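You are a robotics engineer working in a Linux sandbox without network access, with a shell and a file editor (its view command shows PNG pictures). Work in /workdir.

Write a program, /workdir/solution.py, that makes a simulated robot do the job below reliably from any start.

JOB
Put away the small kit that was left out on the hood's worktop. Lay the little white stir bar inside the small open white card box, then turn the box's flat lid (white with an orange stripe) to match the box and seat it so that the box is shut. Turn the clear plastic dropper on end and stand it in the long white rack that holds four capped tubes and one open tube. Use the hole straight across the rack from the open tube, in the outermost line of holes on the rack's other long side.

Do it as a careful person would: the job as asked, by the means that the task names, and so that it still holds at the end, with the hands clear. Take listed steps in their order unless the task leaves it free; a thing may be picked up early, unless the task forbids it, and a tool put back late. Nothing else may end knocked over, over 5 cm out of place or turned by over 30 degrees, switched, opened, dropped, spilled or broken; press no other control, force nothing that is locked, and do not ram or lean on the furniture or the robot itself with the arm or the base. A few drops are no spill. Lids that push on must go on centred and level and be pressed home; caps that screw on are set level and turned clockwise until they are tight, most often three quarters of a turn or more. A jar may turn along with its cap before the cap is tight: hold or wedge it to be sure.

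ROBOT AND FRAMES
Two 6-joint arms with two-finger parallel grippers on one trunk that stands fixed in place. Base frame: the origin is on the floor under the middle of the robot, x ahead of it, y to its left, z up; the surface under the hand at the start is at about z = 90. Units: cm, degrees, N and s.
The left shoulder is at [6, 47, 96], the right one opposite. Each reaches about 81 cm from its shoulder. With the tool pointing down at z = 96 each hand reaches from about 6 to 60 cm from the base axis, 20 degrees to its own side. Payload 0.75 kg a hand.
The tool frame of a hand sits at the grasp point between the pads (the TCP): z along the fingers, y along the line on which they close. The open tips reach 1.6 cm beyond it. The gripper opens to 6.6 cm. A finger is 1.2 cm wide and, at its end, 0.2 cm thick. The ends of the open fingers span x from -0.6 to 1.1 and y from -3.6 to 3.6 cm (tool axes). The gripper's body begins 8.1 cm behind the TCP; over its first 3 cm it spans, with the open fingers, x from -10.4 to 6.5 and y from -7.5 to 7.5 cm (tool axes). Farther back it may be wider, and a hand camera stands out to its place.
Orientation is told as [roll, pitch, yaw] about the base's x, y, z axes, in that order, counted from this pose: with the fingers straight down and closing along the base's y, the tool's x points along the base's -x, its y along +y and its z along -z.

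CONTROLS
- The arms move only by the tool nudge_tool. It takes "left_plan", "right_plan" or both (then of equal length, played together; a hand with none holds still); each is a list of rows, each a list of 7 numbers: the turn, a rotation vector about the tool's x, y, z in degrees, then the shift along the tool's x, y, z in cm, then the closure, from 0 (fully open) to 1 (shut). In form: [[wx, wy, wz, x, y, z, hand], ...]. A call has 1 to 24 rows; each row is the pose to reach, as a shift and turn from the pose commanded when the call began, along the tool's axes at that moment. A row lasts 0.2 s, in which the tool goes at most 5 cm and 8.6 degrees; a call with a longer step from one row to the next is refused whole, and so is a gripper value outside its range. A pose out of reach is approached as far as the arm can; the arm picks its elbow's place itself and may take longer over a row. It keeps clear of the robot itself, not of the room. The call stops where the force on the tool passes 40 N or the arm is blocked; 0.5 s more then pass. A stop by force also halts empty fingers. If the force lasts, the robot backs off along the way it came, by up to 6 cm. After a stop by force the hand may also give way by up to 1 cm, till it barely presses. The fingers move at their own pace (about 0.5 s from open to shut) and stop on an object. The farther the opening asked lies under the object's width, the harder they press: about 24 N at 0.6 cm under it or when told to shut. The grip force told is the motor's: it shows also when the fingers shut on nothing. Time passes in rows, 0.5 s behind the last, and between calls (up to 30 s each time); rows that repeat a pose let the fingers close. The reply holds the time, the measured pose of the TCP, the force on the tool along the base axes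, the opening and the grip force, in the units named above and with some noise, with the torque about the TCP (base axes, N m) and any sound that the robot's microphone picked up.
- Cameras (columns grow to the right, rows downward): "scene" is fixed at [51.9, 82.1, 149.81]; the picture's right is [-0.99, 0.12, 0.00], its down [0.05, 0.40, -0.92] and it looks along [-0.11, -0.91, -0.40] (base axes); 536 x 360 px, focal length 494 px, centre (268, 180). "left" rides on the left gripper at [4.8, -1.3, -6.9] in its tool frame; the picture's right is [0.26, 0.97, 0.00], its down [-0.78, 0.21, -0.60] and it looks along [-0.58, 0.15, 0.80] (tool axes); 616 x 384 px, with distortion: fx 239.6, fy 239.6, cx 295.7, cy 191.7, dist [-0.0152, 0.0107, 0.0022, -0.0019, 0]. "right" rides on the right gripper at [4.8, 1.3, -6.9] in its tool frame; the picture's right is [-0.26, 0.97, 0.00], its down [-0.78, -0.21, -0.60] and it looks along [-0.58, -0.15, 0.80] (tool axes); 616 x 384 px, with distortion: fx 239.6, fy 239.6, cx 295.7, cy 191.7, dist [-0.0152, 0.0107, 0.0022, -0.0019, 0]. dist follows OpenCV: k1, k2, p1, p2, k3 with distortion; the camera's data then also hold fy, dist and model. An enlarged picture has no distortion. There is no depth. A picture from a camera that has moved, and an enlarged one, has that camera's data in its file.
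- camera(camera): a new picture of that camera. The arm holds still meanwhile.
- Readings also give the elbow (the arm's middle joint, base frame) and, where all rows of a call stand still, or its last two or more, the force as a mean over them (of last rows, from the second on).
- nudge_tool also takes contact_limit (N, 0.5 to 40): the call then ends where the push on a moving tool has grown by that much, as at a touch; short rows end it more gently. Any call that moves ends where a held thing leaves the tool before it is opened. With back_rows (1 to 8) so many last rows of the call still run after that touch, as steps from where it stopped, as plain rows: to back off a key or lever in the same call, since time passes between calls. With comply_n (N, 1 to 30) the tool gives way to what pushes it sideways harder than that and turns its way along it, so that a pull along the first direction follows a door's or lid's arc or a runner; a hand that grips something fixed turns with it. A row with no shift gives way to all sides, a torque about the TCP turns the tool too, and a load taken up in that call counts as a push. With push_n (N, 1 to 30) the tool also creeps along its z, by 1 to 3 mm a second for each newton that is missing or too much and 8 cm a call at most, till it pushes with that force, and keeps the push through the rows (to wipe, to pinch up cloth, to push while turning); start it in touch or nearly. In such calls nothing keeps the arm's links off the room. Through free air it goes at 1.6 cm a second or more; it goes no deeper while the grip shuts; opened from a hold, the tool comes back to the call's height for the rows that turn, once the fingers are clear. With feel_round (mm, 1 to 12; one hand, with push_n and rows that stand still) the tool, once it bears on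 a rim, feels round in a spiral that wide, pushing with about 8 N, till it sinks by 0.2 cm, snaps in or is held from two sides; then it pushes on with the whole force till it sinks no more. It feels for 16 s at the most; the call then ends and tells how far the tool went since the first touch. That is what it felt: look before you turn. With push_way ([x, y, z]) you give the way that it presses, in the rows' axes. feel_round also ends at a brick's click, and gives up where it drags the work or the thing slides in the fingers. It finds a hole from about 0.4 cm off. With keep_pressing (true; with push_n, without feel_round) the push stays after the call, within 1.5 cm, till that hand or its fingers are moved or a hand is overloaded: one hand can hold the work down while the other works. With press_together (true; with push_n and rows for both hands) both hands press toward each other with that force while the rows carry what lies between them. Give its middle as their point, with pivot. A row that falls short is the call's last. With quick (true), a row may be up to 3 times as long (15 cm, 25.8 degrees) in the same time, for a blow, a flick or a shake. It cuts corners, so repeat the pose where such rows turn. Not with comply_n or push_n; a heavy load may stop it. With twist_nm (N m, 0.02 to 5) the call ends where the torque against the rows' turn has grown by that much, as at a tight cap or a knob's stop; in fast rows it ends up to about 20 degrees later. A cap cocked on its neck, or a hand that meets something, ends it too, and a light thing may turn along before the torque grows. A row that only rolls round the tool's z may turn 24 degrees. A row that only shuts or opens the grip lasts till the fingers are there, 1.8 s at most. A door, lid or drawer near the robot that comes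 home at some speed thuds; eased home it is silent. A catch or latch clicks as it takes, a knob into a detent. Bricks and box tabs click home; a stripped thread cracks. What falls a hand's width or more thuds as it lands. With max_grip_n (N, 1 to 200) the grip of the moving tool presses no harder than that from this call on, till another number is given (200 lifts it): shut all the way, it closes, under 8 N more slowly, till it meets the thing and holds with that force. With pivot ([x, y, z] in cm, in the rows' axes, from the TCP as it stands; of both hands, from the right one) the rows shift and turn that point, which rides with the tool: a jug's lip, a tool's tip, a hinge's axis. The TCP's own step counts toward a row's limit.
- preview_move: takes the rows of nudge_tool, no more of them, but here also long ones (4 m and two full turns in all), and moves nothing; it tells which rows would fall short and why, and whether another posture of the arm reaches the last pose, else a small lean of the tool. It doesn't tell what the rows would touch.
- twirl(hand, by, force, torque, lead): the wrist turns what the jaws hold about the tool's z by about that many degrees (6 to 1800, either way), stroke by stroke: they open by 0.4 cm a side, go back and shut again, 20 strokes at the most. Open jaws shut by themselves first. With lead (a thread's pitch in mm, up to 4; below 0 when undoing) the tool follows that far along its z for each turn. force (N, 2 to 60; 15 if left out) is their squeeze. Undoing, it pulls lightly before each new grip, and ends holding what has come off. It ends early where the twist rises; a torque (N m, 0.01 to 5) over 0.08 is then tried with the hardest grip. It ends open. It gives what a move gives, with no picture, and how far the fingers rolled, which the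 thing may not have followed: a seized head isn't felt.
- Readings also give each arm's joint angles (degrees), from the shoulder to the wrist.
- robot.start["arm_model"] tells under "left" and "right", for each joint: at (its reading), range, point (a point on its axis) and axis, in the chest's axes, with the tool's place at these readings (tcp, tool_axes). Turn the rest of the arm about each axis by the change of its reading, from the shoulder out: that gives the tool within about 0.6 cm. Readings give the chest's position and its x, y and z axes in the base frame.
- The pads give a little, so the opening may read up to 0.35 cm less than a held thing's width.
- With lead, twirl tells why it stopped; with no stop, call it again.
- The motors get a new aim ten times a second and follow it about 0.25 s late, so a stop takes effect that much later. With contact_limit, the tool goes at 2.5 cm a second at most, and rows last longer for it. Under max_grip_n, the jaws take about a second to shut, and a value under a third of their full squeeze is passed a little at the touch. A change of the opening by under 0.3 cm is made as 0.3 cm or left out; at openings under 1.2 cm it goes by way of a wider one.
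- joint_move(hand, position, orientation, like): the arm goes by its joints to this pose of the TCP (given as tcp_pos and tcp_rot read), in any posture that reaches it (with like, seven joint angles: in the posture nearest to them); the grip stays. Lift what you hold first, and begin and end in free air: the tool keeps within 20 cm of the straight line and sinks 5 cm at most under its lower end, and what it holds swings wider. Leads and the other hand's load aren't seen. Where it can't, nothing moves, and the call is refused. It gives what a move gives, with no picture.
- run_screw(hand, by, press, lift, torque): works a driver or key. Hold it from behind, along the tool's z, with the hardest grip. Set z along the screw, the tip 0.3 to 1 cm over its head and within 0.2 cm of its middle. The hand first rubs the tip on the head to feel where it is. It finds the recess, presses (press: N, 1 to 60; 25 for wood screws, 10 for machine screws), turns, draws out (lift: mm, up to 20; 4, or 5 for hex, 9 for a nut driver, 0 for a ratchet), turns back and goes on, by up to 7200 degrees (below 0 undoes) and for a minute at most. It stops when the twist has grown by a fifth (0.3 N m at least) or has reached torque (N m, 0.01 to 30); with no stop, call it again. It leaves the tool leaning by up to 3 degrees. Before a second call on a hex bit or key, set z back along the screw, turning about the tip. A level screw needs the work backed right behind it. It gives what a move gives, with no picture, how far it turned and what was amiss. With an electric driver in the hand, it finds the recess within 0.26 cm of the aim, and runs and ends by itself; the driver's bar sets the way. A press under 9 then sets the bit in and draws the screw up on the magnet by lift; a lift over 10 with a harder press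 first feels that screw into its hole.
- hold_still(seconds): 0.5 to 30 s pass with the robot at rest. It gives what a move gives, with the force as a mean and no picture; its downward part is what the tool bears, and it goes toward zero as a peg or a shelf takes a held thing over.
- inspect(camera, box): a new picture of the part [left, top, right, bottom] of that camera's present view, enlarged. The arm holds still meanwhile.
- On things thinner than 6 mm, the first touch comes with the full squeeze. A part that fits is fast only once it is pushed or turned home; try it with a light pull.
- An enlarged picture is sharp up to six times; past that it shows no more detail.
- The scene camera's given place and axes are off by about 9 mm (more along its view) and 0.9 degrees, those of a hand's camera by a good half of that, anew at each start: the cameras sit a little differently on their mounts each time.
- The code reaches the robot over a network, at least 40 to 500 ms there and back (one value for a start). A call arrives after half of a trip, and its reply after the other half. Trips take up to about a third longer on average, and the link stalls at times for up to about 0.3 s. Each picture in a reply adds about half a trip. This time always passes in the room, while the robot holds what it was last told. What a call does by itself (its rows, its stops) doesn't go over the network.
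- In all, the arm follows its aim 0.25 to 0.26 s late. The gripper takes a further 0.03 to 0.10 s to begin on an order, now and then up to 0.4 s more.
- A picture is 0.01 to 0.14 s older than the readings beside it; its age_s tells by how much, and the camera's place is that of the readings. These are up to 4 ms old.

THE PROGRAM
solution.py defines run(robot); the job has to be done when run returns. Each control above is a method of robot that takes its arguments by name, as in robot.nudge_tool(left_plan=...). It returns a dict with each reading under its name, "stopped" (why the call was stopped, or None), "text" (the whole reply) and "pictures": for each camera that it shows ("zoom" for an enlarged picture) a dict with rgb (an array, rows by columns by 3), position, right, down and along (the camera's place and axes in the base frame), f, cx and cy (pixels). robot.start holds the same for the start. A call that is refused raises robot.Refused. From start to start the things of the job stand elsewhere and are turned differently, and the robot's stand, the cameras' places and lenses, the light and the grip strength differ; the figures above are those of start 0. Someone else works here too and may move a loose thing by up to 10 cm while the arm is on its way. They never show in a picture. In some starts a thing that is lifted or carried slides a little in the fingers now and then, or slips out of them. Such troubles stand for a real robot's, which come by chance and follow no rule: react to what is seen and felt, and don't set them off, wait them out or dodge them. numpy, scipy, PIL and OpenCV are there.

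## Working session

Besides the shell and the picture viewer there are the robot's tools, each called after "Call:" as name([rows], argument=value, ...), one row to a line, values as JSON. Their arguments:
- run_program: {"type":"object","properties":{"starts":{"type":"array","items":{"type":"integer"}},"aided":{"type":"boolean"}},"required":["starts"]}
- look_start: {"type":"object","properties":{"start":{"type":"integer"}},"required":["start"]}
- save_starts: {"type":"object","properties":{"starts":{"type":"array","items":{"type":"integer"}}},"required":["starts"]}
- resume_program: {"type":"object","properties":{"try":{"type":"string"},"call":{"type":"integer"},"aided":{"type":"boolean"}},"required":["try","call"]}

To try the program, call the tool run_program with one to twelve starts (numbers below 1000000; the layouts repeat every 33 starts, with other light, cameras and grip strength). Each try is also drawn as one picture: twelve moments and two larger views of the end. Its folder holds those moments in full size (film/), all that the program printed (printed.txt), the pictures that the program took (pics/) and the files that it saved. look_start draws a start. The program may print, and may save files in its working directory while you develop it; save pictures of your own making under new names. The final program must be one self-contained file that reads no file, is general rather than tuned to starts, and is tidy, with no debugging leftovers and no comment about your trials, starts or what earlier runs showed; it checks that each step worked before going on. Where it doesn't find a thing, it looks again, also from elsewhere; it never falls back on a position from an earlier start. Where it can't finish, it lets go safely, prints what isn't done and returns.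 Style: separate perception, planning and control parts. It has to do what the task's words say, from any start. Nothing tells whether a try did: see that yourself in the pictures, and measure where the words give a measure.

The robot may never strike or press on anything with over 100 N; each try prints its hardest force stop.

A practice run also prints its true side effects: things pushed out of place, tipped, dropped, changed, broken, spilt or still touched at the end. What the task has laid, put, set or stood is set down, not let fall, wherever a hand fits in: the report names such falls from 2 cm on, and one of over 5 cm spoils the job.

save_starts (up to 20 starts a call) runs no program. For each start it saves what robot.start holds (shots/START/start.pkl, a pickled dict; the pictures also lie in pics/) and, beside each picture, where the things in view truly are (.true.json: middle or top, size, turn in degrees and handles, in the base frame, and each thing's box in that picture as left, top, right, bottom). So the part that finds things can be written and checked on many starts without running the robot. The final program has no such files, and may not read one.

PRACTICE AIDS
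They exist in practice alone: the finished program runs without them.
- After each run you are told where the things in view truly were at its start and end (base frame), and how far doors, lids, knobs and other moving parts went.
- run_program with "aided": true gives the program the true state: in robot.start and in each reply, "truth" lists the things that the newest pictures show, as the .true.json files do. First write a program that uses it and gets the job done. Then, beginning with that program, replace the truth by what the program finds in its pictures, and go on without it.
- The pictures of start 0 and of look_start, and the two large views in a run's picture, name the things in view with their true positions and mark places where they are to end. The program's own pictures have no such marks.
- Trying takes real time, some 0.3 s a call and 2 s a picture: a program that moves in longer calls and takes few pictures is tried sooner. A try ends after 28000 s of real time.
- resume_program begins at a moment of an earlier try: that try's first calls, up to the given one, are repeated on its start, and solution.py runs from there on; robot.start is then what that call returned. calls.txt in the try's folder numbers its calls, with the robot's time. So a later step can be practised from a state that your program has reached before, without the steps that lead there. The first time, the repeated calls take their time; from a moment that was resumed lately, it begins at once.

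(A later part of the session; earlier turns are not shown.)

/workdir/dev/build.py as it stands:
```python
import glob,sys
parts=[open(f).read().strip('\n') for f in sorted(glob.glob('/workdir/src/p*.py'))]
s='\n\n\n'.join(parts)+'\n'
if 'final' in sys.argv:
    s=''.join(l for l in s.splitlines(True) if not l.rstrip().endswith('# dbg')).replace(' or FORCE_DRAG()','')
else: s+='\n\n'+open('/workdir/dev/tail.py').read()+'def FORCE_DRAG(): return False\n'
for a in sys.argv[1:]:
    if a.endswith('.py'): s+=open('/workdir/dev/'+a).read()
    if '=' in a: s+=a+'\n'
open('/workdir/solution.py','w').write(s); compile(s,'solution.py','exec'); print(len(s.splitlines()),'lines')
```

View /tmp/sheet.png

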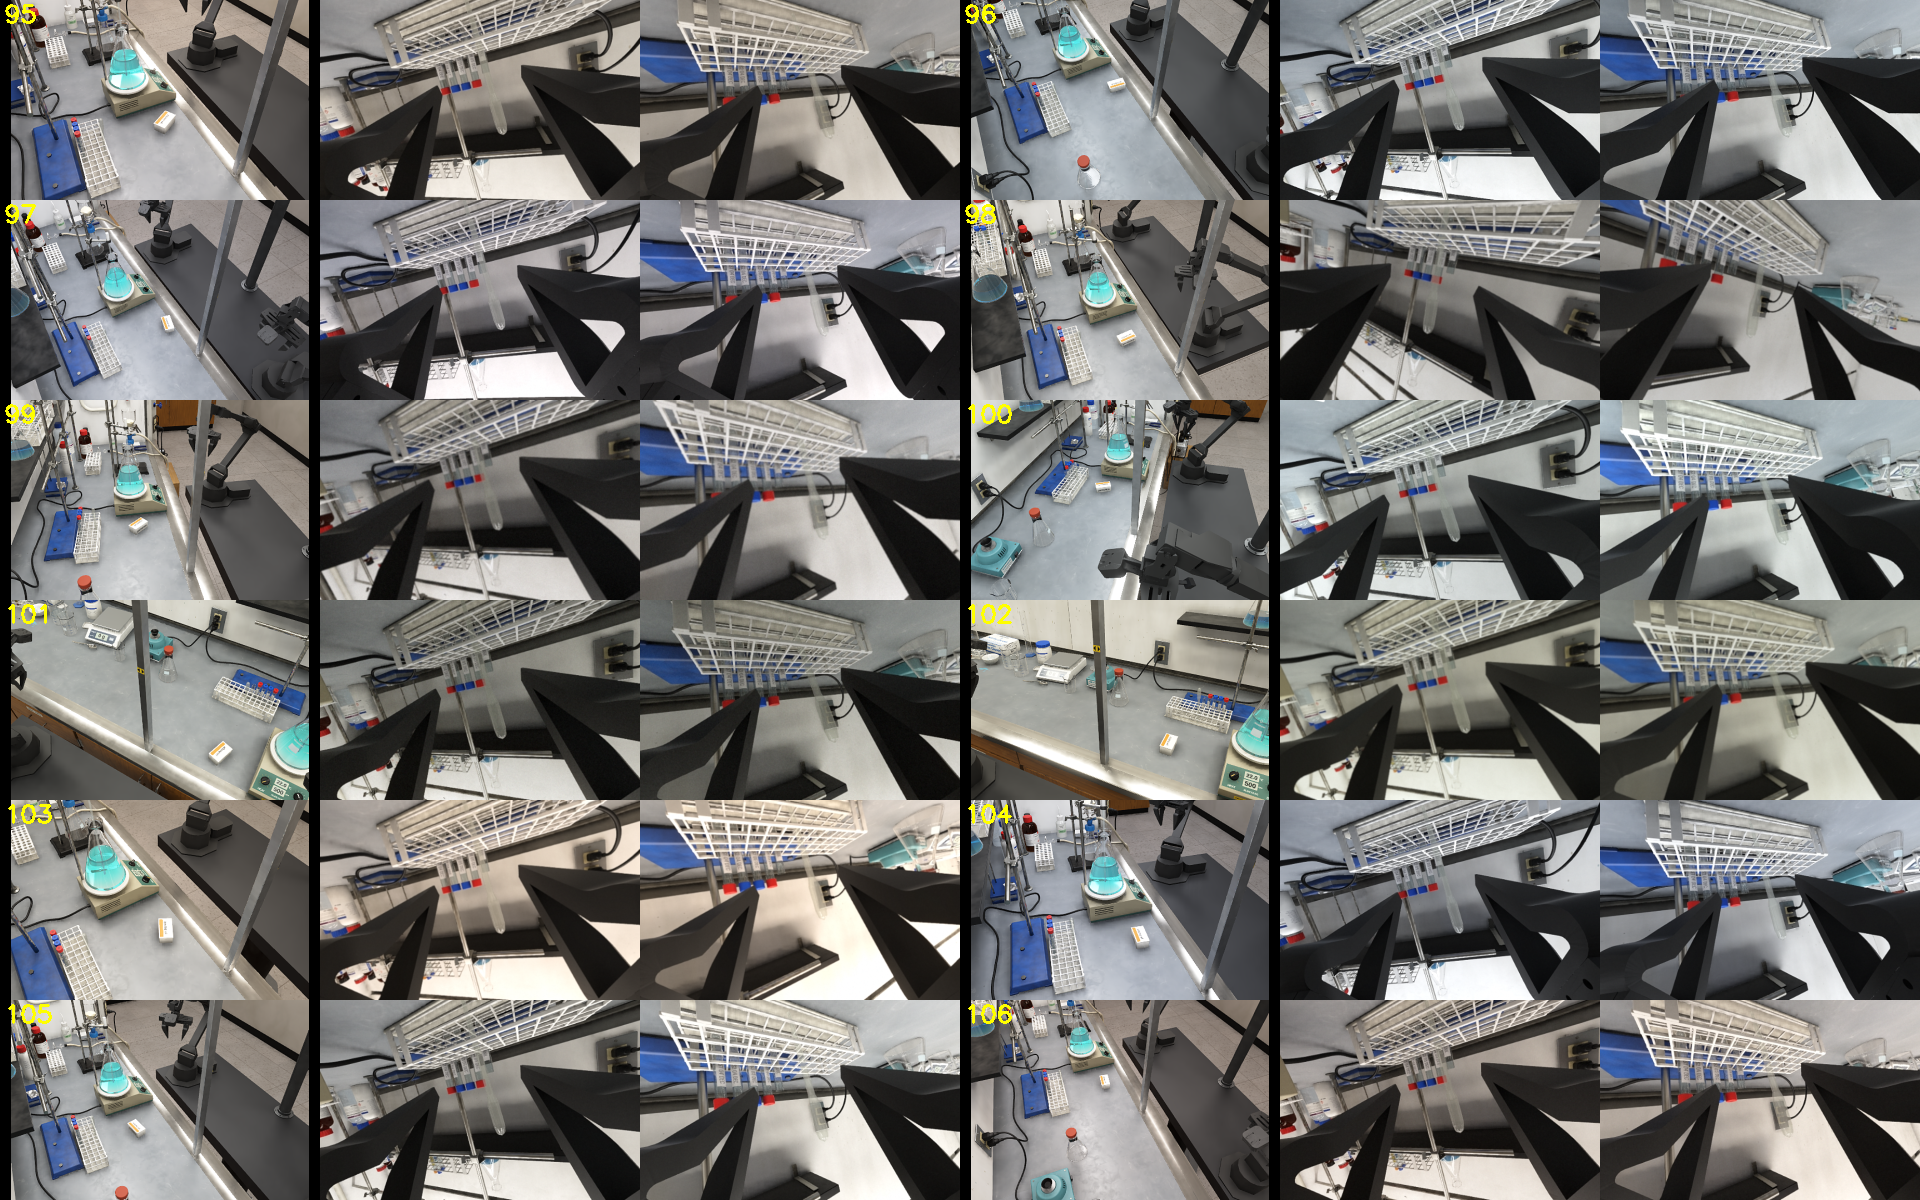

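View /tmp/f95.png

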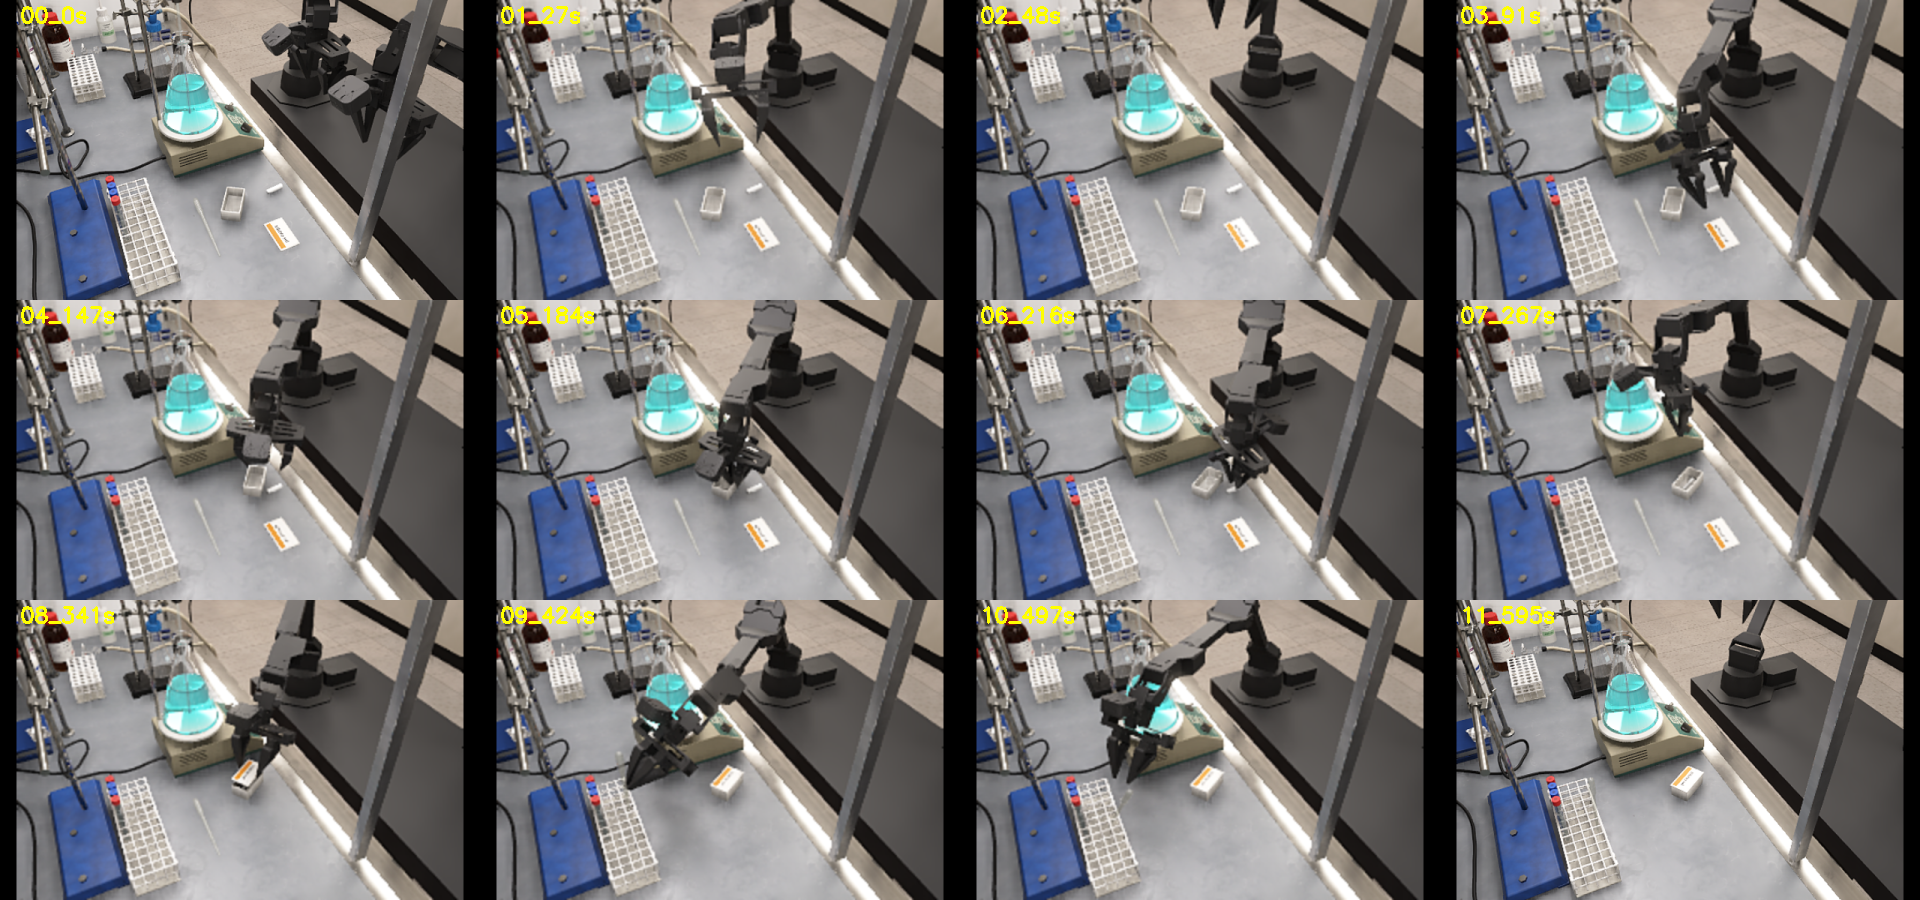

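View /tmp/f101.png

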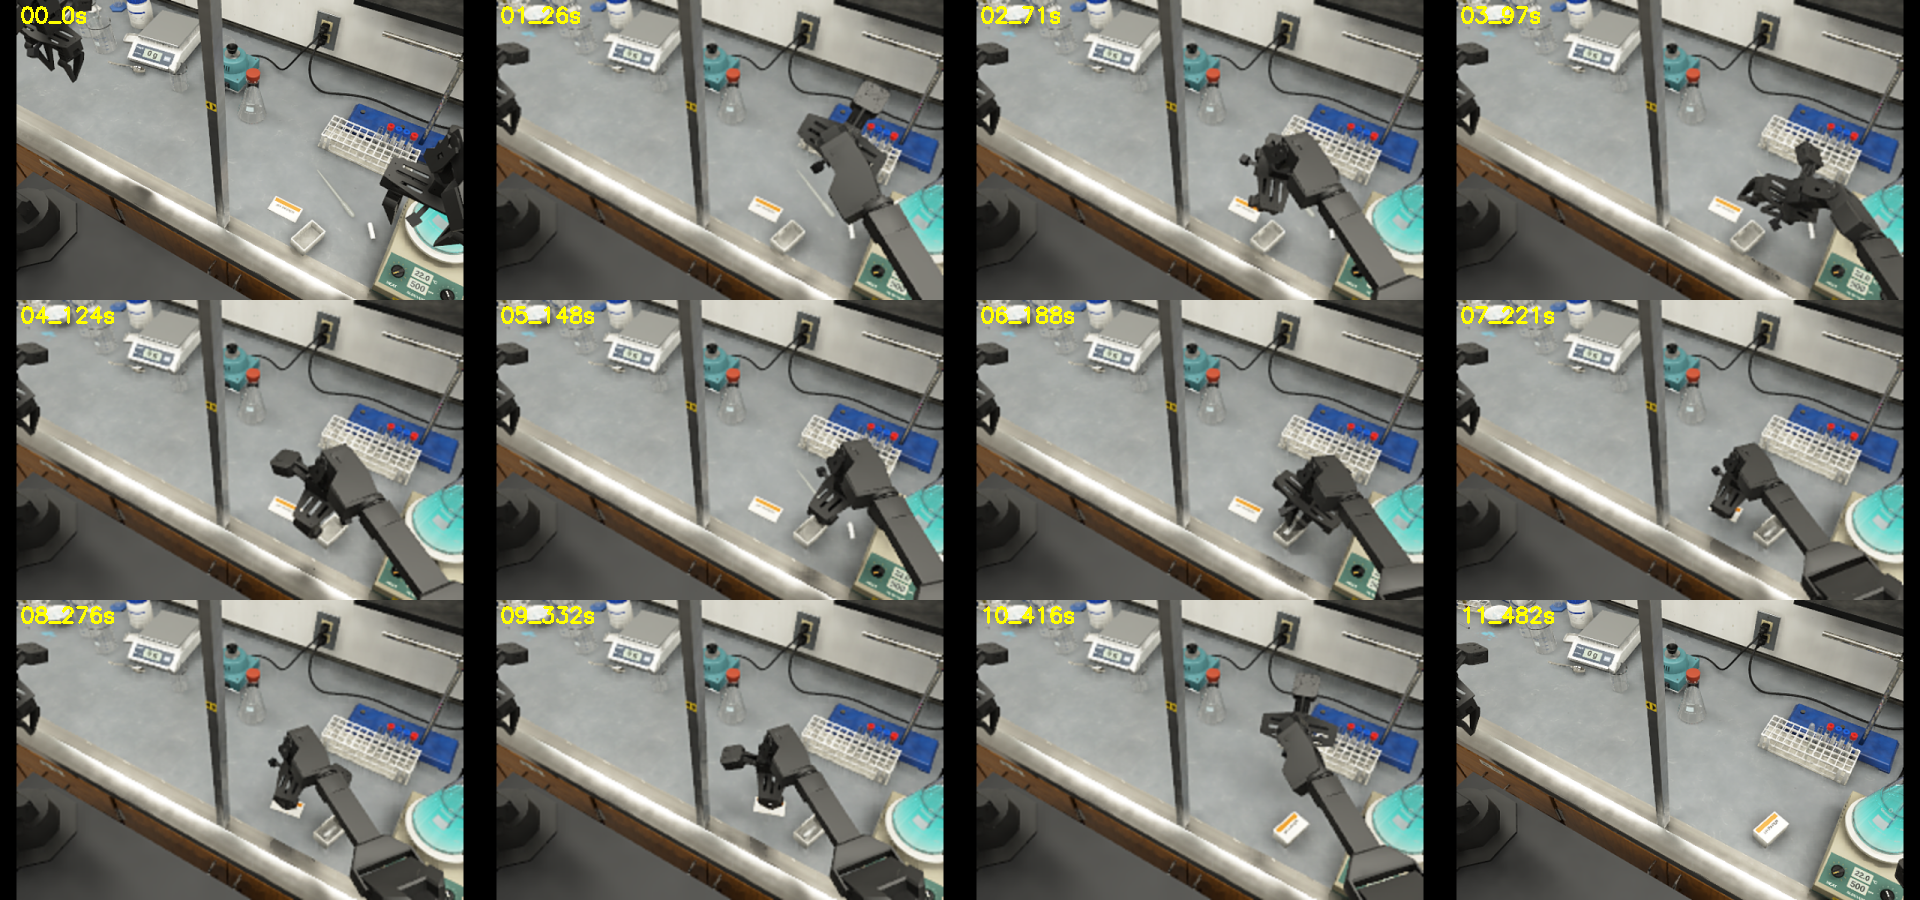

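```bash
cd /workdir; md5sum solution.py tmp/solution_050.py; python dev/build.py
```

```text
842631248ca15a2432d9a8f0371f2b91  solution.py
842631248ca15a2432d9a8f0371f2b91  tmp/solution_050.py
2537 lines
```

Call:
run_program(starts=[107,108,109,110,111,112,113,114,115,116,117,118], aided=true)

```text
start 107: the program ran to its end; ended at 476 s after 249 calls; force stops 0; side effects: none; picture: runs/052_start107/film.png
truly, at the start (base frame, cm): stir bar middle [41.8, -8.4, 90.5], turned 148.0 degrees; indicator paper box middle [46.2, 9.4, 91.3], turned -3.0 degrees; dropper middle [48.9, -1.9, 90.7], turned -93.0 degrees; sample rack front hole top [60.2, -1.5, 90.5], turned -92.0 degrees; heat knob middle [32.9, -16.5, 96.6], turned to 0.0 degrees (shut 0.0, open 270.0); large flask middle [44.8, -21.0, 110.1], turned -104.0 degrees; thermometer middle [44.8, -21.4, 116.6], turned -135.0 degrees; stir knob middle [32.9, -26.0, 96.6], turned to 90.0 degrees (shut 0.0, open 270.0); box lid middle [38.0, 10.0, 90.1], turned -90.0 degrees; hotplate stirrer middle [41.3, -21.2, 115.0], turned -90.0 degrees; tube cap middle [65.7, -9.3, 99.9], turned -115.0 degrees; tube cap middle [65.8, -7.4, 99.9], turned -70.0 degrees; tube cap middle [65.8, -5.5, 99.9], turned -105.0 degrees; tube cap middle [65.9, -3.6, 99.9], turned -120.0 degrees; rubber stopper middle [61.0, 32.0, 103.7], turned -60.0 degrees; sample tube middle [65.7, -9.3, 95.3], turned -115.0 degrees
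truly, at the end (base frame, cm): indicator paper box middle [46.7, 7.8, 91.3], turned 18.0 degrees; dropper middle [59.5, -0.7, 98.2], turned -70.0 degrees; sample rack front hole top [60.2, -1.3, 90.5], turned -92.0 degrees; stir knob middle [32.9, -26.0, 96.6], turned to 90.0 degrees (shut 0.0, open 270.0); funnel clamp middle [38.7, -62.1, 111.0], turned -131.0 degrees; funnel adaptor middle [41.2, -59.3, 107.9], turned -131.0 degrees; heat knob middle [32.9, -16.5, 96.6], turned to 0.0 degrees (shut 0.0, open 270.0); stand clamp jaw middle [42.7, -57.4, 110.9], turned to 0.3 degrees (shut 0.0, open 55.0); hotplate power switch middle [39.9, -29.3, 92.9], turned to 11.0 degrees (shut -11.0, open 11.0); large flask middle [44.8, -21.0, 110.1], turned -104.0 degrees; thermometer middle [44.8, -21.4, 116.6], turned -135.0 degrees; filter flask middle [41.9, -58.6, 99.6], turned -131.0 degrees; stand clamp thumb screw middle [45.7, -59.2, 111.0], turned to 0.0 degrees (shut 0.0, open 720.0); hotplate stirrer middle [41.3, -21.2, 115.0], turned -90.0 degrees; retort stand middle [42.9, -56.5, 121.0], turned -90.0 degrees
truly, parts that move: heat knob turns from 0 (shut) to 270 (open) degrees: 0 at the start, 0 to 0 on the way, 0 at the end; stir knob turns from 0 (shut) to 270 (open) degrees: 90 at the start, 90 to 90 on the way, 90 at the end; stand clamp jaw turns from 0 (shut) to 55 (open) degrees: 0.3 at the start, 0.3 to 0.3 on the way, 0.3 at the end; hotplate power switch turns from -11 (shut) to 11 (open) degrees: 11 at the start, 11 to 11 on the way, 11 at the end; stand clamp thumb screw turns from 0 (shut) to 720 (open) degrees: 0 at the start, 0 to 0 on the way, 0 at the end
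 cpu 58s calls 250

start 108: the program ran to its end; ended at 541 s after 263 calls; force stops 0; side effects: none; picture: runs/052_start108/film.png
truly, at the start (base frame, cm): stir bar middle [33.6, 5.9, 90.5], turned -62.0 degrees; indicator paper box middle [39.9, 3.6, 91.3], turned 1.0 degrees; dropper middle [47.8, -0.6, 90.7], turned -89.0 degrees; sample rack front hole top [60.2, -1.5, 90.5], turned -92.0 degrees; heat knob middle [32.9, -16.5, 96.6], turned to 0.0 degrees (shut 0.0, open 270.0); large flask middle [44.8, -21.0, 110.1], turned -104.0 degrees; stir knob middle [32.9, -26.0, 96.6], turned to 90.0 degrees (shut 0.0, open 270.0); thermometer middle [44.8, -21.4, 116.6], turned -135.0 degrees; box lid middle [38.0, 10.0, 90.1], turned -90.0 degrees; hotplate stirrer middle [41.3, -21.2, 115.0], turned -90.0 degrees; rubber stopper middle [61.0, 32.0, 103.7], turned -60.0 degrees; tube cap middle [65.7, -9.3, 99.9], turned -115.0 degrees; tube cap middle [65.8, -7.4, 99.9], turned -70.0 degrees; tube cap middle [65.8, -5.5, 99.9], turned -105.0 degrees; tube cap middle [65.9, -3.6, 99.9], turned -120.0 degrees; sample rack middle [63.1, -0.7, 92.6], turned -92.0 degrees
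truly, at the end (base frame, cm): stir bar middle [39.9, 3.8, 90.9], turned 161.0 degrees; indicator paper box middle [39.9, 3.7, 91.3], turned 2.0 degrees; dropper middle [59.5, -0.9, 98.3], turned -95.0 degrees; sample rack front hole top [60.2, -1.5, 90.5], turned -91.0 degrees; stir knob middle [32.9, -26.0, 96.6], turned to 90.0 degrees (shut 0.0, open 270.0); funnel clamp middle [38.7, -62.1, 111.0], turned -131.0 degrees; funnel adaptor middle [41.2, -59.3, 107.9], turned -131.0 degrees; heat knob middle [32.9, -16.5, 96.6], turned to 0.0 degrees (shut 0.0, open 270.0); stand clamp jaw middle [42.7, -57.4, 110.9], turned to 0.3 degrees (shut 0.0, open 55.0); hotplate power switch middle [39.9, -29.3, 92.9], turned to 11.0 degrees (shut -11.0, open 11.0); large flask middle [44.8, -21.0, 110.1], turned -104.0 degrees; thermometer middle [44.8, -21.4, 116.6], turned -135.0 degrees; filter flask middle [41.9, -58.6, 99.6], turned -131.0 degrees; stand clamp thumb screw middle [45.7, -59.2, 111.0], turned to 0.0 degrees (shut 0.0, open 720.0); hotplate stirrer middle [41.3, -21.2, 115.0], turned -90.0 degrees; retort stand middle [42.9, -56.5, 121.0], turned -90.0 degrees
truly, parts that move: heat knob turns from 0 (shut) to 270 (open) degrees: 0 at the start, 0 to 0 on the way, 0 at the end; stir knob turns from 0 (shut) to 270 (open) degrees: 90 at the start, 90 to 90 on the way, 90 at the end; stand clamp jaw turns from 0 (shut) to 55 (open) degrees: 0.3 at the start, 0.3 to 0.3 on the way, 0.3 at the end; hotplate power switch turns from -11 (shut) to 11 (open) degrees: 11 at the start, 11 to 11 on the way, 11 at the end; stand clamp thumb screw turns from 0 (shut) to 720 (open) degrees: 0 at the start, 0 to 0 on the way, 0 at the end
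[111] Trying again: a move was cut short (stopped in row 10 (right hand): the held thing left the tool; the commanded pose is now the measured one).
[192] Trying again: the hand was held up on its way down. cpu 59s calls 264

start 109: the program ran to its end; ended at 459 s after 225 calls; force stops 0; side effects: none; picture: runs/052_start109/film.png
truly, at the start (base frame, cm): stir bar middle [35.4, -8.8, 90.5], turned 28.0 degrees; indicator paper box middle [42.8, -4.9, 91.3], turned 66.0 degrees; dropper middle [42.5, 8.2, 90.7], turned 81.0 degrees; sample rack front hole top [60.2, -1.5, 90.5], turned -92.0 degrees; heat knob middle [32.9, -16.5, 96.6], turned to 0.0 degrees (shut 0.0, open 270.0); large flask middle [44.8, -21.0, 110.1], turned -104.0 degrees; stir knob middle [32.9, -26.0, 96.6], turned to 90.0 degrees (shut 0.0, open 270.0); thermometer middle [44.8, -21.4, 116.6], turned -135.0 degrees; box lid middle [38.0, 10.0, 90.1], turned -90.0 degrees; hotplate stirrer middle [41.3, -21.2, 115.0], turned -90.0 degrees; tube cap middle [65.7, -9.3, 99.9], turned -115.0 degrees; tube cap middle [65.8, -7.4, 99.9], turned -70.0 degrees; tube cap middle [65.8, -5.5, 99.9], turned -105.0 degrees; tube cap middle [65.9, -3.6, 99.9], turned -120.0 degrees; sample tube middle [65.7, -9.3, 95.3], turned -115.0 degrees; sample tube middle [65.8, -7.4, 95.3], turned -70.0 degrees
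truly, at the end (base frame, cm): stir bar middle [44.8, -1.8, 90.9], turned -113.0 degrees; indicator paper box middle [44.8, -1.8, 91.3], turned 68.0 degrees; dropper middle [59.4, -0.7, 98.2], turned -64.0 degrees; sample rack front hole top [60.2, -1.4, 90.5], turned -92.0 degrees; stir knob middle [32.9, -26.0, 96.6], turned to 90.0 degrees (shut 0.0, open 270.0); funnel clamp middle [38.7, -62.1, 111.0], turned -131.0 degrees; funnel adaptor middle [41.2, -59.3, 107.9], turned -131.0 degrees; stand clamp jaw middle [42.7, -57.4, 110.9], turned to 0.3 degrees (shut 0.0, open 55.0); heat knob middle [32.9, -16.5, 96.6], turned to 0.0 degrees (shut 0.0, open 270.0); hotplate power switch middle [39.9, -29.2, 92.9], turned to 11.0 degrees (shut -11.0, open 11.0); filter funnel middle [41.5, -58.7, 118.7], turned -104.0 degrees; large flask middle [44.8, -21.0, 110.1], turned -104.0 degrees; thermometer middle [44.8, -21.4, 116.6], turned -135.0 degrees; filter flask middle [41.9, -58.6, 99.6], turned -131.0 degrees; hotplate stirrer middle [41.3, -21.2, 115.0], turned -90.0 degrees; retort stand middle [42.9, -56.5, 121.0], turned -90.0 degrees
truly, parts that move: heat knob turns from 0 (shut) to 270 (open) degrees: 0 at the start, 0 to 0 on the way, 0 at the end; stir knob turns from 0 (shut) to 270 (open) degrees: 90 at the start, 90 to 90 on the way, 90 at the end; stand clamp jaw turns from 0 (shut) to 55 (open) degrees: 0.3 at the start, 0.3 to 0.3 on the way, 0.3 at the end; hotplate power switch turns from -11 (shut) to 11 (open) degrees: 11 at the start, 11 to 11 on the way, 11 at the end
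 cpu 92s calls 226

start 110: the program ran to its end; ended at 335 s after 208 calls; force stops 0; side effects: none; picture: runs/052_start110/film.png
truly, at the start (base frame, cm): stir bar middle [36.9, -22.0, 90.5], turned 150.0 degrees; indicator paper box middle [45.4, -14.3, 91.3], turned 94.0 degrees; dropper middle [50.0, -13.0, 90.7], turned -90.0 degrees; sample rack front hole top [60.2, -16.5, 90.5], turned -92.0 degrees; heat knob middle [32.9, -31.5, 96.6], turned to 0.0 degrees (shut 0.0, open 270.0); large flask middle [44.8, -36.0, 110.1], turned -104.0 degrees; thermometer middle [44.8, -36.4, 116.6], turned -135.0 degrees; stir knob middle [32.9, -41.0, 96.6], turned to 90.0 degrees (shut 0.0, open 270.0); hotplate stirrer middle [41.3, -36.2, 115.0], turned -90.0 degrees; small beaker middle [60.0, 41.0, 93.6], turned -125.0 degrees; teaspoon middle [58.5, 60.5, 90.7], turned -84.0 degrees; battery balance tare key middle [65.1, 49.1, 93.6], slid to -0.0 (shut 0.0, open 0.2); box lid middle [38.0, -5.0, 90.1], turned -90.0 degrees; tube cap middle [65.7, -24.3, 99.9], turned -115.0 degrees; tube cap middle [65.8, -22.4, 99.9], turned -70.0 degrees; tube cap middle [65.8, -20.5, 99.9], turned -105.0 degrees
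truly, at the end (base frame, cm): indicator paper box middle [45.5, -14.2, 91.3], turned 94.0 degrees; dropper middle [59.5, -15.7, 98.2], turned -95.0 degrees; sample rack front hole top [60.2, -16.4, 90.5], turned -92.0 degrees; stir knob middle [32.9, -41.0, 96.6], turned to 90.0 degrees (shut 0.0, open 270.0); heat knob middle [32.9, -31.5, 96.6], turned to 0.0 degrees (shut 0.0, open 270.0); large flask middle [44.8, -36.0, 110.1], turned -104.0 degrees; thermometer middle [44.8, -36.4, 116.6], turned -135.0 degrees; hotplate power switch middle [39.9, -44.2, 92.9], turned to 11.0 degrees (shut -11.0, open 11.0); hotplate stirrer middle [41.3, -36.2, 115.0], turned -90.0 degrees; funnel adaptor middle [41.2, -74.3, 107.9], turned -131.0 degrees; filter funnel middle [41.5, -73.7, 118.7], turned -104.0 degrees; funnel clamp middle [38.7, -77.1, 111.0], turned -131.0 degrees; filter flask middle [41.9, -73.6, 99.6], turned -131.0 degrees; retort stand middle [42.9, -71.5, 121.0], turned -90.0 degrees; box lid middle [45.5, -14.2, 92.9], turned -86.0 degrees
truly, parts that move: heat knob turns from 0 (shut) to 270 (open) degrees: 0 at the start, 0 to 0 on the way, 0 at the end; stir knob turns from 0 (shut) to 270 (open) degrees: 90 at the start, 90 to 90 on the way, 90 at the end; battery balance tare key slides from 0 (shut) to 2 (open) mm: -0 at the start, -0 to -0 on the way, -0 at the end; hotplate power switch turns from -11 (shut) to 11 (open) degrees: 11 at the start, 11 to 11 on the way, 11 at the end
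 cpu 49s calls 209

start 111: the program ran to its end; ended at 386 s after 220 calls; force stops 0; side effects: none; picture: runs/052_start111/film.png
truly, at the start (base frame, cm): stir bar middle [41.3, -9.5, 90.5], turned -126.0 degrees; indicator paper box middle [47.0, -2.6, 91.3], turned 23.0 degrees; dropper middle [55.0, -3.0, 90.7], turned -90.0 degrees; sample rack front hole top [65.2, -6.5, 90.5], turned -92.0 degrees; heat knob middle [37.9, -21.5, 96.6], turned to 0.0 degrees (shut 0.0, open 270.0); stir knob middle [37.9, -31.0, 96.6], turned to 90.0 degrees (shut 0.0, open 270.0); large flask middle [49.8, -26.0, 110.1], turned -104.0 degrees; thermometer middle [49.8, -26.4, 116.6], turned -135.0 degrees; hotplate stirrer middle [46.3, -26.2, 115.0], turned -90.0 degrees; box lid middle [43.0, 5.0, 90.1], turned -90.0 degrees; tube cap middle [70.7, -14.3, 99.9], turned -115.0 degrees; tube cap middle [70.8, -12.4, 99.9], turned -70.0 degrees; rubber stopper middle [66.0, 27.0, 103.7], turned -60.0 degrees; tube cap middle [70.8, -10.5, 99.9], turned -105.0 degrees; tube cap middle [70.9, -8.6, 99.9], turned -120.0 degrees; sample tube middle [70.7, -14.3, 95.3], turned -115.0 degrees
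truly, at the end (base frame, cm): stir bar middle [47.3, -2.5, 90.9], turned -157.0 degrees; indicator paper box middle [47.3, -2.5, 91.3], turned 23.0 degrees; dropper middle [64.8, -5.9, 98.3], turned -100.0 degrees; sample rack front hole top [65.2, -6.4, 90.5], turned -92.0 degrees; stir knob middle [37.9, -31.0, 96.6], turned to 90.0 degrees (shut 0.0, open 270.0); heat knob middle [37.9, -21.5, 96.6], turned to 0.0 degrees (shut 0.0, open 270.0); hotplate power switch middle [44.9, -34.2, 92.9], turned to 11.0 degrees (shut -11.0, open 11.0); large flask middle [49.8, -26.0, 110.1], turned -104.0 degrees; thermometer middle [49.8, -26.4, 116.6], turned -135.0 degrees; funnel clamp middle [43.7, -67.1, 111.0], turned -131.0 degrees; funnel adaptor middle [46.2, -64.3, 107.9], turned -131.0 degrees; stand clamp jaw middle [47.7, -62.4, 110.9], turned to 0.3 degrees (shut 0.0, open 55.0); hotplate stirrer middle [46.3, -26.2, 115.0], turned -90.0 degrees; filter flask middle [46.9, -63.6, 99.6], turned -131.0 degrees; retort stand middle [47.9, -61.5, 121.0], turned -90.0 degrees
truly, parts that move: heat knob turns from 0 (shut) to 270 (open) degrees: 0 at the start, 0 to 0 on the way, 0 at the end; stir knob turns from 0 (shut) to 270 (open) degrees: 90 at the start, 90 to 90 on the way, 90 at the end; stand clamp jaw turns from 0 (shut) to 55 (open) degrees: 0.3 at the start, 0.3 to 0.3 on the way, 0.3 at the end; hotplate power switch turns from -11 (shut) to 11 (open) degrees: 11 at the start, 11 to 11 on the way, 11 at the end
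 cpu 47s calls 221

start 112: the program ran to its end; ended at 375 s after 218 calls; force stops 0; side effects: none; picture: runs/052_start112/film.png
truly, at the start (base frame, cm): stir bar middle [36.2, -18.4, 90.5], turned 49.0 degrees; indicator paper box middle [32.1, -4.5, 91.3], turned -90.0 degrees; dropper middle [46.2, -10.9, 90.7], turned 100.0 degrees; sample rack front hole top [60.2, -16.5, 90.5], turned -92.0 degrees; heat knob middle [32.9, -31.5, 96.6], turned to 0.0 degrees (shut 0.0, open 270.0); large flask middle [44.8, -36.0, 110.1], turned -104.0 degrees; stir knob middle [32.9, -41.0, 96.6], turned to 90.0 degrees (shut 0.0, open 270.0); hotplate stirrer middle [41.3, -36.2, 115.0], turned -90.0 degrees; box lid middle [38.0, -5.0, 90.1], turned -90.0 degrees; small beaker middle [60.0, 41.0, 93.6], turned -125.0 degrees; teaspoon middle [58.5, 60.5, 90.7], turned -84.0 degrees; tube cap middle [65.8, -22.4, 99.9], turned -70.0 degrees; tube cap middle [65.8, -20.5, 99.9], turned -105.0 degrees; tube cap middle [65.7, -24.3, 99.9], turned -115.0 degrees; tube cap middle [65.9, -18.6, 99.9], turned -120.0 degrees; battery balance tare key middle [65.1, 49.1, 93.6], slid to -0.0 (shut 0.0, open 0.2)
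truly, at the end (base frame, cm): indicator paper box middle [32.3, -0.7, 91.3], turned -90.0 degrees; dropper middle [59.7, -15.7, 98.3], turned -117.0 degrees; sample rack front hole top [60.2, -16.4, 90.5], turned -92.0 degrees; stir knob middle [32.9, -41.0, 96.6], turned to 90.0 degrees (shut 0.0, open 270.0); heat knob middle [32.9, -31.5, 96.6], turned to 0.0 degrees (shut 0.0, open 270.0); large flask middle [44.8, -36.0, 110.1], turned -104.0 degrees; hotplate power switch middle [39.9, -44.2, 92.9], turned to 11.0 degrees (shut -11.0, open 11.0); hotplate stirrer middle [41.3, -36.2, 115.0], turned -90.0 degrees; filter flask middle [41.9, -73.6, 99.6], turned -131.0 degrees; retort stand middle [42.9, -71.5, 121.0], turned -90.0 degrees
truly, parts that move: heat knob turns from 0 (shut) to 270 (open) degrees: 0 at the start, 0 to 0 on the way, 0 at the end; stir knob turns from 0 (shut) to 270 (open) degrees: 90 at the start, 90 to 90 on the way, 90 at the end; battery balance tare key slides from 0 (shut) to 2 (open) mm: -0 at the start, -0 to -0 on the way, -0 at the end; hotplate power switch turns from -11 (shut) to 11 (open) degrees: 11 at the start, 11 to 11 on the way, 11 at the end
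 cpu 49s calls 219

start 113: the program ran to its end; ended at 616 s after 302 calls; force stops 0; side effects: none; picture: runs/052_start113/film.png
truly, at the start (base frame, cm): stir bar middle [42.6, -10.4, 90.5], turned 34.0 degrees; indicator paper box middle [33.7, -1.7, 91.4], turned 138.0 degrees; dropper middle [45.6, 6.0, 90.7], turned 78.0 degrees; sample rack front hole top [60.2, -1.5, 90.5], turned -92.0 degrees; heat knob middle [32.9, -16.5, 96.6], turned to 0.0 degrees (shut 0.0, open 270.0); large flask middle [44.8, -21.0, 110.1], turned -104.0 degrees; thermometer middle [44.8, -21.4, 116.6], turned -135.0 degrees; stir knob middle [32.9, -26.0, 96.6], turned to 90.0 degrees (shut 0.0, open 270.0); hotplate stirrer middle [41.3, -21.2, 115.0], turned -90.0 degrees; rubber stopper middle [61.0, 32.0, 103.7], turned -60.0 degrees; box lid middle [38.0, 10.0, 90.1], turned -90.0 degrees; small flask middle [61.0, 32.0, 96.8], turned -60.0 degrees; tube cap middle [65.9, -3.6, 99.9], turned -120.0 degrees; sample rack middle [63.1, -0.7, 92.6], turned -92.0 degrees; mixer switch middle [65.1, 42.6, 92.9], turned to -11.0 degrees (shut -11.0, open 11.0); blank tube middle [65.9, -1.7, 94.5], turned -90.0 degrees
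truly, at the end (base frame, cm): indicator paper box middle [35.8, -7.4, 91.3], turned 141.0 degrees; dropper middle [59.7, -0.7, 98.3], turned -107.0 degrees; sample rack front hole top [60.2, -1.3, 90.5], turned -92.0 degrees; stir knob middle [32.9, -26.0, 96.6], turned to 90.0 degrees (shut 0.0, open 270.0); funnel clamp middle [38.7, -62.1, 111.0], turned -131.0 degrees; heat knob middle [32.9, -16.5, 96.6], turned to 0.0 degrees (shut 0.0, open 270.0); funnel adaptor middle [41.2, -59.3, 107.9], turned -131.0 degrees; stand clamp jaw middle [42.7, -57.4, 110.9], turned to 0.3 degrees (shut 0.0, open 55.0); hotplate power switch middle [39.9, -29.2, 92.9], turned to 11.0 degrees (shut -11.0, open 11.0); large flask middle [44.8, -21.0, 110.1], turned -104.0 degrees; thermometer middle [44.8, -21.4, 116.6], turned -135.0 degrees; filter flask middle [41.9, -58.6, 99.6], turned -131.0 degrees; stand clamp thumb screw middle [45.7, -59.2, 111.0], turned to 0.0 degrees (shut 0.0, open 720.0); hotplate stirrer middle [41.3, -21.2, 115.0], turned -90.0 degrees; retort stand middle [42.9, -56.5, 121.0], turned -90.0 degrees; box lid middle [35.8, -7.4, 92.9], turned 141.0 degrees
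truly, parts that move: heat knob turns from 0 (shut) to 270 (open) degrees: 0 at the start, 0 to 0 on the way, 0 at the end; stir knob turns from 0 (shut) to 270 (open) degrees: 90 at the start, 90 to 90 on the way, 90 at the end; mixer switch turns from -11 (shut) to 11 (open) degrees: -11 at the start, -11 to -11 on the way, -11 at the end; stand clamp jaw turns from 0 (shut) to 55 (open) degrees: 0.3 at the start, 0.3 to 0.3 on the way, 0.3 at the end; hotplate power switch turns from -11 (shut) to 11 (open) degrees: 11 at the start, 11 to 11 on the way, 11 at the end; stand clamp thumb screw turns from 0 (shut) to 720 (open) degrees: 0 at the start, 0 to 0 on the way, 0 at the end
[51] Trying again: no grip takes the stir bar to its place.
[155] Trying again: a move was cut short (stopped in row 4 (right hand): the held thing left the tool; the commanded pose is now the measured one).
[194] Trying again: a move was cut short (stopped in row 8 (right hand): the held thing left the tool; the commanded pose is now the measured one). cpu 82s calls 303

start 114: the program ran to its end; ended at 398 s after 242 calls; force stops 0; side effects: none; picture: runs/052_start114/film.png
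truly, at the start (base frame, cm): stir bar middle [47.0, -15.8, 90.5], turned -29.0 degrees; indicator paper box middle [41.8, -9.0, 91.3], turned -149.0 degrees; dropper middle [55.5, -10.4, 90.7], turned -81.0 degrees; sample rack front hole top [65.2, -11.5, 90.5], turned -92.0 degrees; heat knob middle [37.9, -26.5, 96.6], turned to 0.0 degrees (shut 0.0, open 270.0); stir knob middle [37.9, -36.0, 96.6], turned to 90.0 degrees (shut 0.0, open 270.0); large flask middle [49.8, -31.0, 110.1], turned -104.0 degrees; hotplate stirrer middle [46.3, -31.2, 115.0], turned -90.0 degrees; small beaker middle [65.0, 46.0, 93.6], turned -125.0 degrees; box lid middle [43.0, 0.0, 90.1], turned -90.0 degrees; teaspoon middle [63.5, 65.5, 90.7], turned -84.0 degrees; battery balance tare key middle [70.1, 54.0, 93.6], slid to -0.0 (shut 0.0, open 0.2); rubber stopper middle [66.0, 22.0, 103.7], turned -60.0 degrees; mixer switch middle [70.1, 32.6, 92.9], turned to -11.0 degrees (shut -11.0, open 11.0); small flask middle [66.0, 22.0, 96.8], turned -60.0 degrees; mixer cup middle [77.0, 35.0, 100.0], slid to -0.0 (shut 0.0, open 0.4)
truly, at the end (base frame, cm): indicator paper box middle [42.0, -8.7, 91.3], turned -149.0 degrees; dropper middle [64.6, -10.8, 98.3], turned -102.0 degrees; sample rack front hole top [65.0, -11.4, 90.5], turned -91.0 degrees; stir knob middle [37.9, -36.0, 96.6], turned to 90.0 degrees (shut 0.0, open 270.0); heat knob middle [37.9, -26.5, 96.6], turned to 0.0 degrees (shut 0.0, open 270.0); hotplate power switch middle [44.9, -39.3, 92.9], turned to 11.0 degrees (shut -11.0, open 11.0); large flask middle [49.8, -31.0, 110.1], turned -104.0 degrees; hotplate stirrer middle [46.3, -31.2, 115.0], turned -90.0 degrees; funnel adaptor middle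 [46.2, -69.3, 107.9], turned -131.0 degrees; filter flask middle [46.9, -68.6, 99.6], turned -131.0 degrees
truly, parts that move: heat knob turns from 0 (shut) to 270 (open) degrees: 0 at the start, 0 to 0 on the way, 0 at the end; stir knob turns from 0 (shut) to 270 (open) degrees: 90 at the start, 90 to 90 on the way, 90 at the end; battery balance tare key slides from 0 (shut) to 2 (open) mm: -0 at the start, -0 to -0 on the way, -0 at the end; mixer switch turns from -11 (shut) to 11 (open) degrees: -11 at the start, -11 to -11 on the way, -11 at the end; mixer cup slides from 0 (shut) to 4 (open) mm: -0 at the start, -0 to -0 on the way, -0 at the end; hotplate power switch turns from -11 (shut) to 11 (open) degrees: 11 at the start, 11 to 11 on the way, 11 at the end
 cpu 49s calls 243

start 115: the program ran to its end; ended at 343 s after 181 calls; force stops 0; side effects: none; picture: runs/052_start115/film.png
truly, at the start (base frame, cm): stir bar middle [37.2, -13.3, 90.5], turned -77.0 degrees; indicator paper box middle [47.8, -19.7, 91.3], turned 33.0 degrees; dropper middle [54.2, -6.2, 90.7], turned 76.0 degrees; sample rack front hole top [65.2, -16.5, 90.5], turned -92.0 degrees; heat knob middle [37.9, -31.5, 96.6], turned to 0.0 degrees (shut 0.0, open 270.0); large flask middle [49.8, -36.0, 110.1], turned -104.0 degrees; thermometer middle [49.8, -36.4, 116.6], turned -135.0 degrees; stir knob middle [37.9, -41.0, 96.6], turned to 90.0 degrees (shut 0.0, open 270.0); hotplate stirrer middle [46.3, -36.2, 115.0], turned -90.0 degrees; box lid middle [43.0, -5.0, 90.1], turned -90.0 degrees; small beaker middle [65.0, 41.0, 93.6], turned -125.0 degrees; teaspoon middle [63.5, 60.5, 90.7], turned -84.0 degrees; battery balance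 tare key middle [70.1, 49.1, 93.6], slid to -0.0 (shut 0.0, open 0.2); tube cap middle [70.7, -24.3, 99.9], turned -115.0 degrees; tube cap middle [70.8, -22.4, 99.9], turned -70.0 degrees; tube cap middle [70.8, -20.5, 99.9], turned -105.0 degrees
truly, at the end (base frame, cm): indicator paper box middle [47.9, -19.6, 91.3], turned 33.0 degrees; dropper middle [64.5, -15.6, 98.2], turned -101.0 degrees; sample rack front hole top [65.2, -16.3, 90.5], turned -92.0 degrees; stir knob middle [37.9, -41.0, 96.6], turned to 90.0 degrees (shut 0.0, open 270.0); heat knob middle [37.9, -31.5, 96.6], turned to 0.0 degrees (shut 0.0, open 270.0); large flask middle [49.8, -36.0, 110.1], turned -104.0 degrees; thermometer middle [49.8, -36.4, 116.6], turned -135.0 degrees; hotplate stirrer middle [46.3, -36.2, 115.0], turned -90.0 degrees; funnel adaptor middle [46.2, -74.3, 107.9], turned -131.0 degrees; filter funnel middle [46.5, -73.7, 118.7], turned -104.0 degrees; funnel clamp middle [43.7, -77.1, 111.0], turned -131.0 degrees; box lid middle [47.9, -19.6, 92.9], turned 33.0 degrees
truly, parts that move: heat knob turns from 0 (shut) to 270 (open) degrees: 0 at the start, 0 to 0 on the way, 0 at the end; stir knob turns from 0 (shut) to 270 (open) degrees: 90 at the start, 90 to 90 on the way, 90 at the end; battery balance tare key slides from 0 (shut) to 2 (open) mm: -0 at the start, -0 to -0 on the way, -0 at the end
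 cpu 42s calls 182

start 116: the program ran to its end; ended at 425 s after 217 calls; force stops 0; side effects: none; picture: runs/052_start116/film.png
truly, at the start (base frame, cm): stir bar middle [39.3, -28.8, 90.5], turned 96.0 degrees; indicator paper box middle [49.0, -24.5, 91.3], turned -82.0 degrees; dropper middle [55.0, -18.0, 90.7], turned -90.0 degrees; sample rack front hole top [65.2, -21.5, 90.5], turned -92.0 degrees; thermometer middle [49.8, -41.4, 116.6], turned -135.0 degrees; heat knob middle [37.9, -36.5, 96.6], turned to 0.0 degrees (shut 0.0, open 270.0); large flask middle [49.8, -41.0, 110.1], turned -104.0 degrees; stir knob middle [37.9, -46.0, 96.6], turned to 90.0 degrees (shut 0.0, open 270.0); hotplate stirrer middle [46.3, -41.2, 115.0], turned -90.0 degrees; box lid middle [43.0, -10.0, 90.1], turned -90.0 degrees; teaspoon middle [63.5, 55.5, 90.7], turned -84.0 degrees; small beaker middle [65.0, 36.0, 93.6], turned -125.0 degrees; tube cap middle [70.7, -29.3, 99.9], turned -115.0 degrees; tube cap middle [70.8, -27.4, 99.9], turned -70.0 degrees; tube cap middle [70.8, -25.5, 99.9], turned -105.0 degrees; tube cap middle [70.9, -23.6, 99.9], turned -120.0 degrees
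truly, at the end (base frame, cm): indicator paper box middle [49.3, -24.5, 91.3], turned -82.0 degrees; dropper middle [64.8, -20.7, 98.2], turned -120.0 degrees; sample rack front hole top [65.2, -21.5, 90.5], turned -92.0 degrees; stir knob middle [37.9, -46.0, 96.6], turned to 90.0 degrees (shut 0.0, open 270.0); heat knob middle [37.9, -36.5, 96.6], turned to 0.0 degrees (shut 0.0, open 270.0); large flask middle [49.8, -41.0, 110.1], turned -104.0 degrees; thermometer middle [49.8, -41.4, 116.6], turned -135.0 degrees; hotplate stirrer middle [46.3, -41.2, 115.0], turned -90.0 degrees; box lid middle [49.3, -24.5, 92.9], turned -82.0 degrees
truly, parts that move: heat knob turns from 0 (shut) to 270 (open) degrees: 0 at the start, 0 to 0 on the way, 0 at the end; stir knob turns from 0 (shut) to 270 (open) degrees: 90 at the start, 90 to 90 on the way, 90 at the end
 cpu 49s calls 218

start 117: the simulator could not run this start; take another

start 118: the program ran to its end; ended at 548 s after 261 calls; force stops 0; side effects: none; picture: runs/052_start118/film.png
truly, at the start (base frame, cm): stir bar middle [45.1, -23.0, 90.5], turned -12.0 degrees; indicator paper box middle [37.4, -14.8, 91.4], turned 118.0 degrees; dropper middle [53.7, -10.8, 90.7], turned 76.0 degrees; sample rack front hole top [65.2, -16.5, 90.5], turned -92.0 degrees; heat knob middle [37.9, -31.5, 96.6], turned to 0.0 degrees (shut 0.0, open 270.0); large flask middle [49.8, -36.0, 110.1], turned -104.0 degrees; stir knob middle [37.9, -41.0, 96.6], turned to 90.0 degrees (shut 0.0, open 270.0); thermometer middle [49.8, -36.4, 116.6], turned -135.0 degrees; hotplate stirrer middle [46.3, -36.2, 115.0], turned -90.0 degrees; small beaker middle [65.0,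 41.0, 93.6], turned -125.0 degrees; teaspoon middle [63.5, 60.5, 90.7], turned -84.0 degrees; battery balance tare key middle [70.1, 49.0, 93.6], slid to -0.0 (shut 0.0, open 0.2); box lid middle [43.0, -5.0, 90.1], turned -90.0 degrees; tube cap middle [70.7, -24.3, 99.9], turned -115.0 degrees; tube cap middle [70.8, -22.4, 99.9], turned -70.0 degrees; rubber stopper middle [66.0, 17.0, 103.7], turned -60.0 degrees
truly, at the end (base frame, cm): indicator paper box middle [37.4, -14.8, 91.4], turned 118.0 degrees; dropper middle [64.8, -15.9, 98.3], turned -107.0 degrees; sample rack front hole top [65.2, -16.5, 90.5], turned -92.0 degrees; stir knob middle [37.9, -41.0, 96.6], turned to 90.0 degrees (shut 0.0, open 270.0); heat knob middle [37.9, -31.5, 96.6], turned to 0.0 degrees (shut 0.0, open 270.0); large flask middle [49.8, -36.0, 110.1], turned -104.0 degrees; thermometer middle [49.8, -36.4, 116.6], turned -135.0 degrees; hotplate stirrer middle [46.3, -36.2, 115.0], turned -90.0 degrees; box lid middle [37.4, -14.8, 92.9], turned -62.0 degrees; stand clamp jaw middle [47.7, -72.4, 110.9], turned to 0.3 degrees (shut 0.0, open 55.0); funnel adaptor middle [46.2, -74.3, 107.9], turned -131.0 degrees; filter funnel middle [46.5, -73.8, 118.7], turned -104.0 degrees; funnel clamp middle [43.7, -77.1, 111.0], turned -131.0 degrees
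truly, parts that move: heat knob turns from 0 (shut) to 270 (open) degrees: 0 at the start, 0 to 0 on the way, 0 at the end; stir knob turns from 0 (shut) to 270 (open) degrees: 90 at the start, 90 to 90 on the way, 90 at the end; battery balance tare key slides from 0 (shut) to 2 (open) mm: -0 at the start, -0 to -0 on the way, -0 at the end; stand clamp jaw turns from 0 (shut) to 55 (open) degrees: 0.3 at the start, 0.3 to 0.3 on the way, 0.3 at the end
[113] Trying again: a move was cut short (stopped in row 14 (right hand): the held thing left the tool; the commanded pose is now the measured one).
[115] Trying again: the lid has left the fingers.
[141] Trying again: a move was cut short (stopped in row 7 (right hand): the held thing left the tool; the commanded pose is now the measured one). cpu 60s calls 262
```

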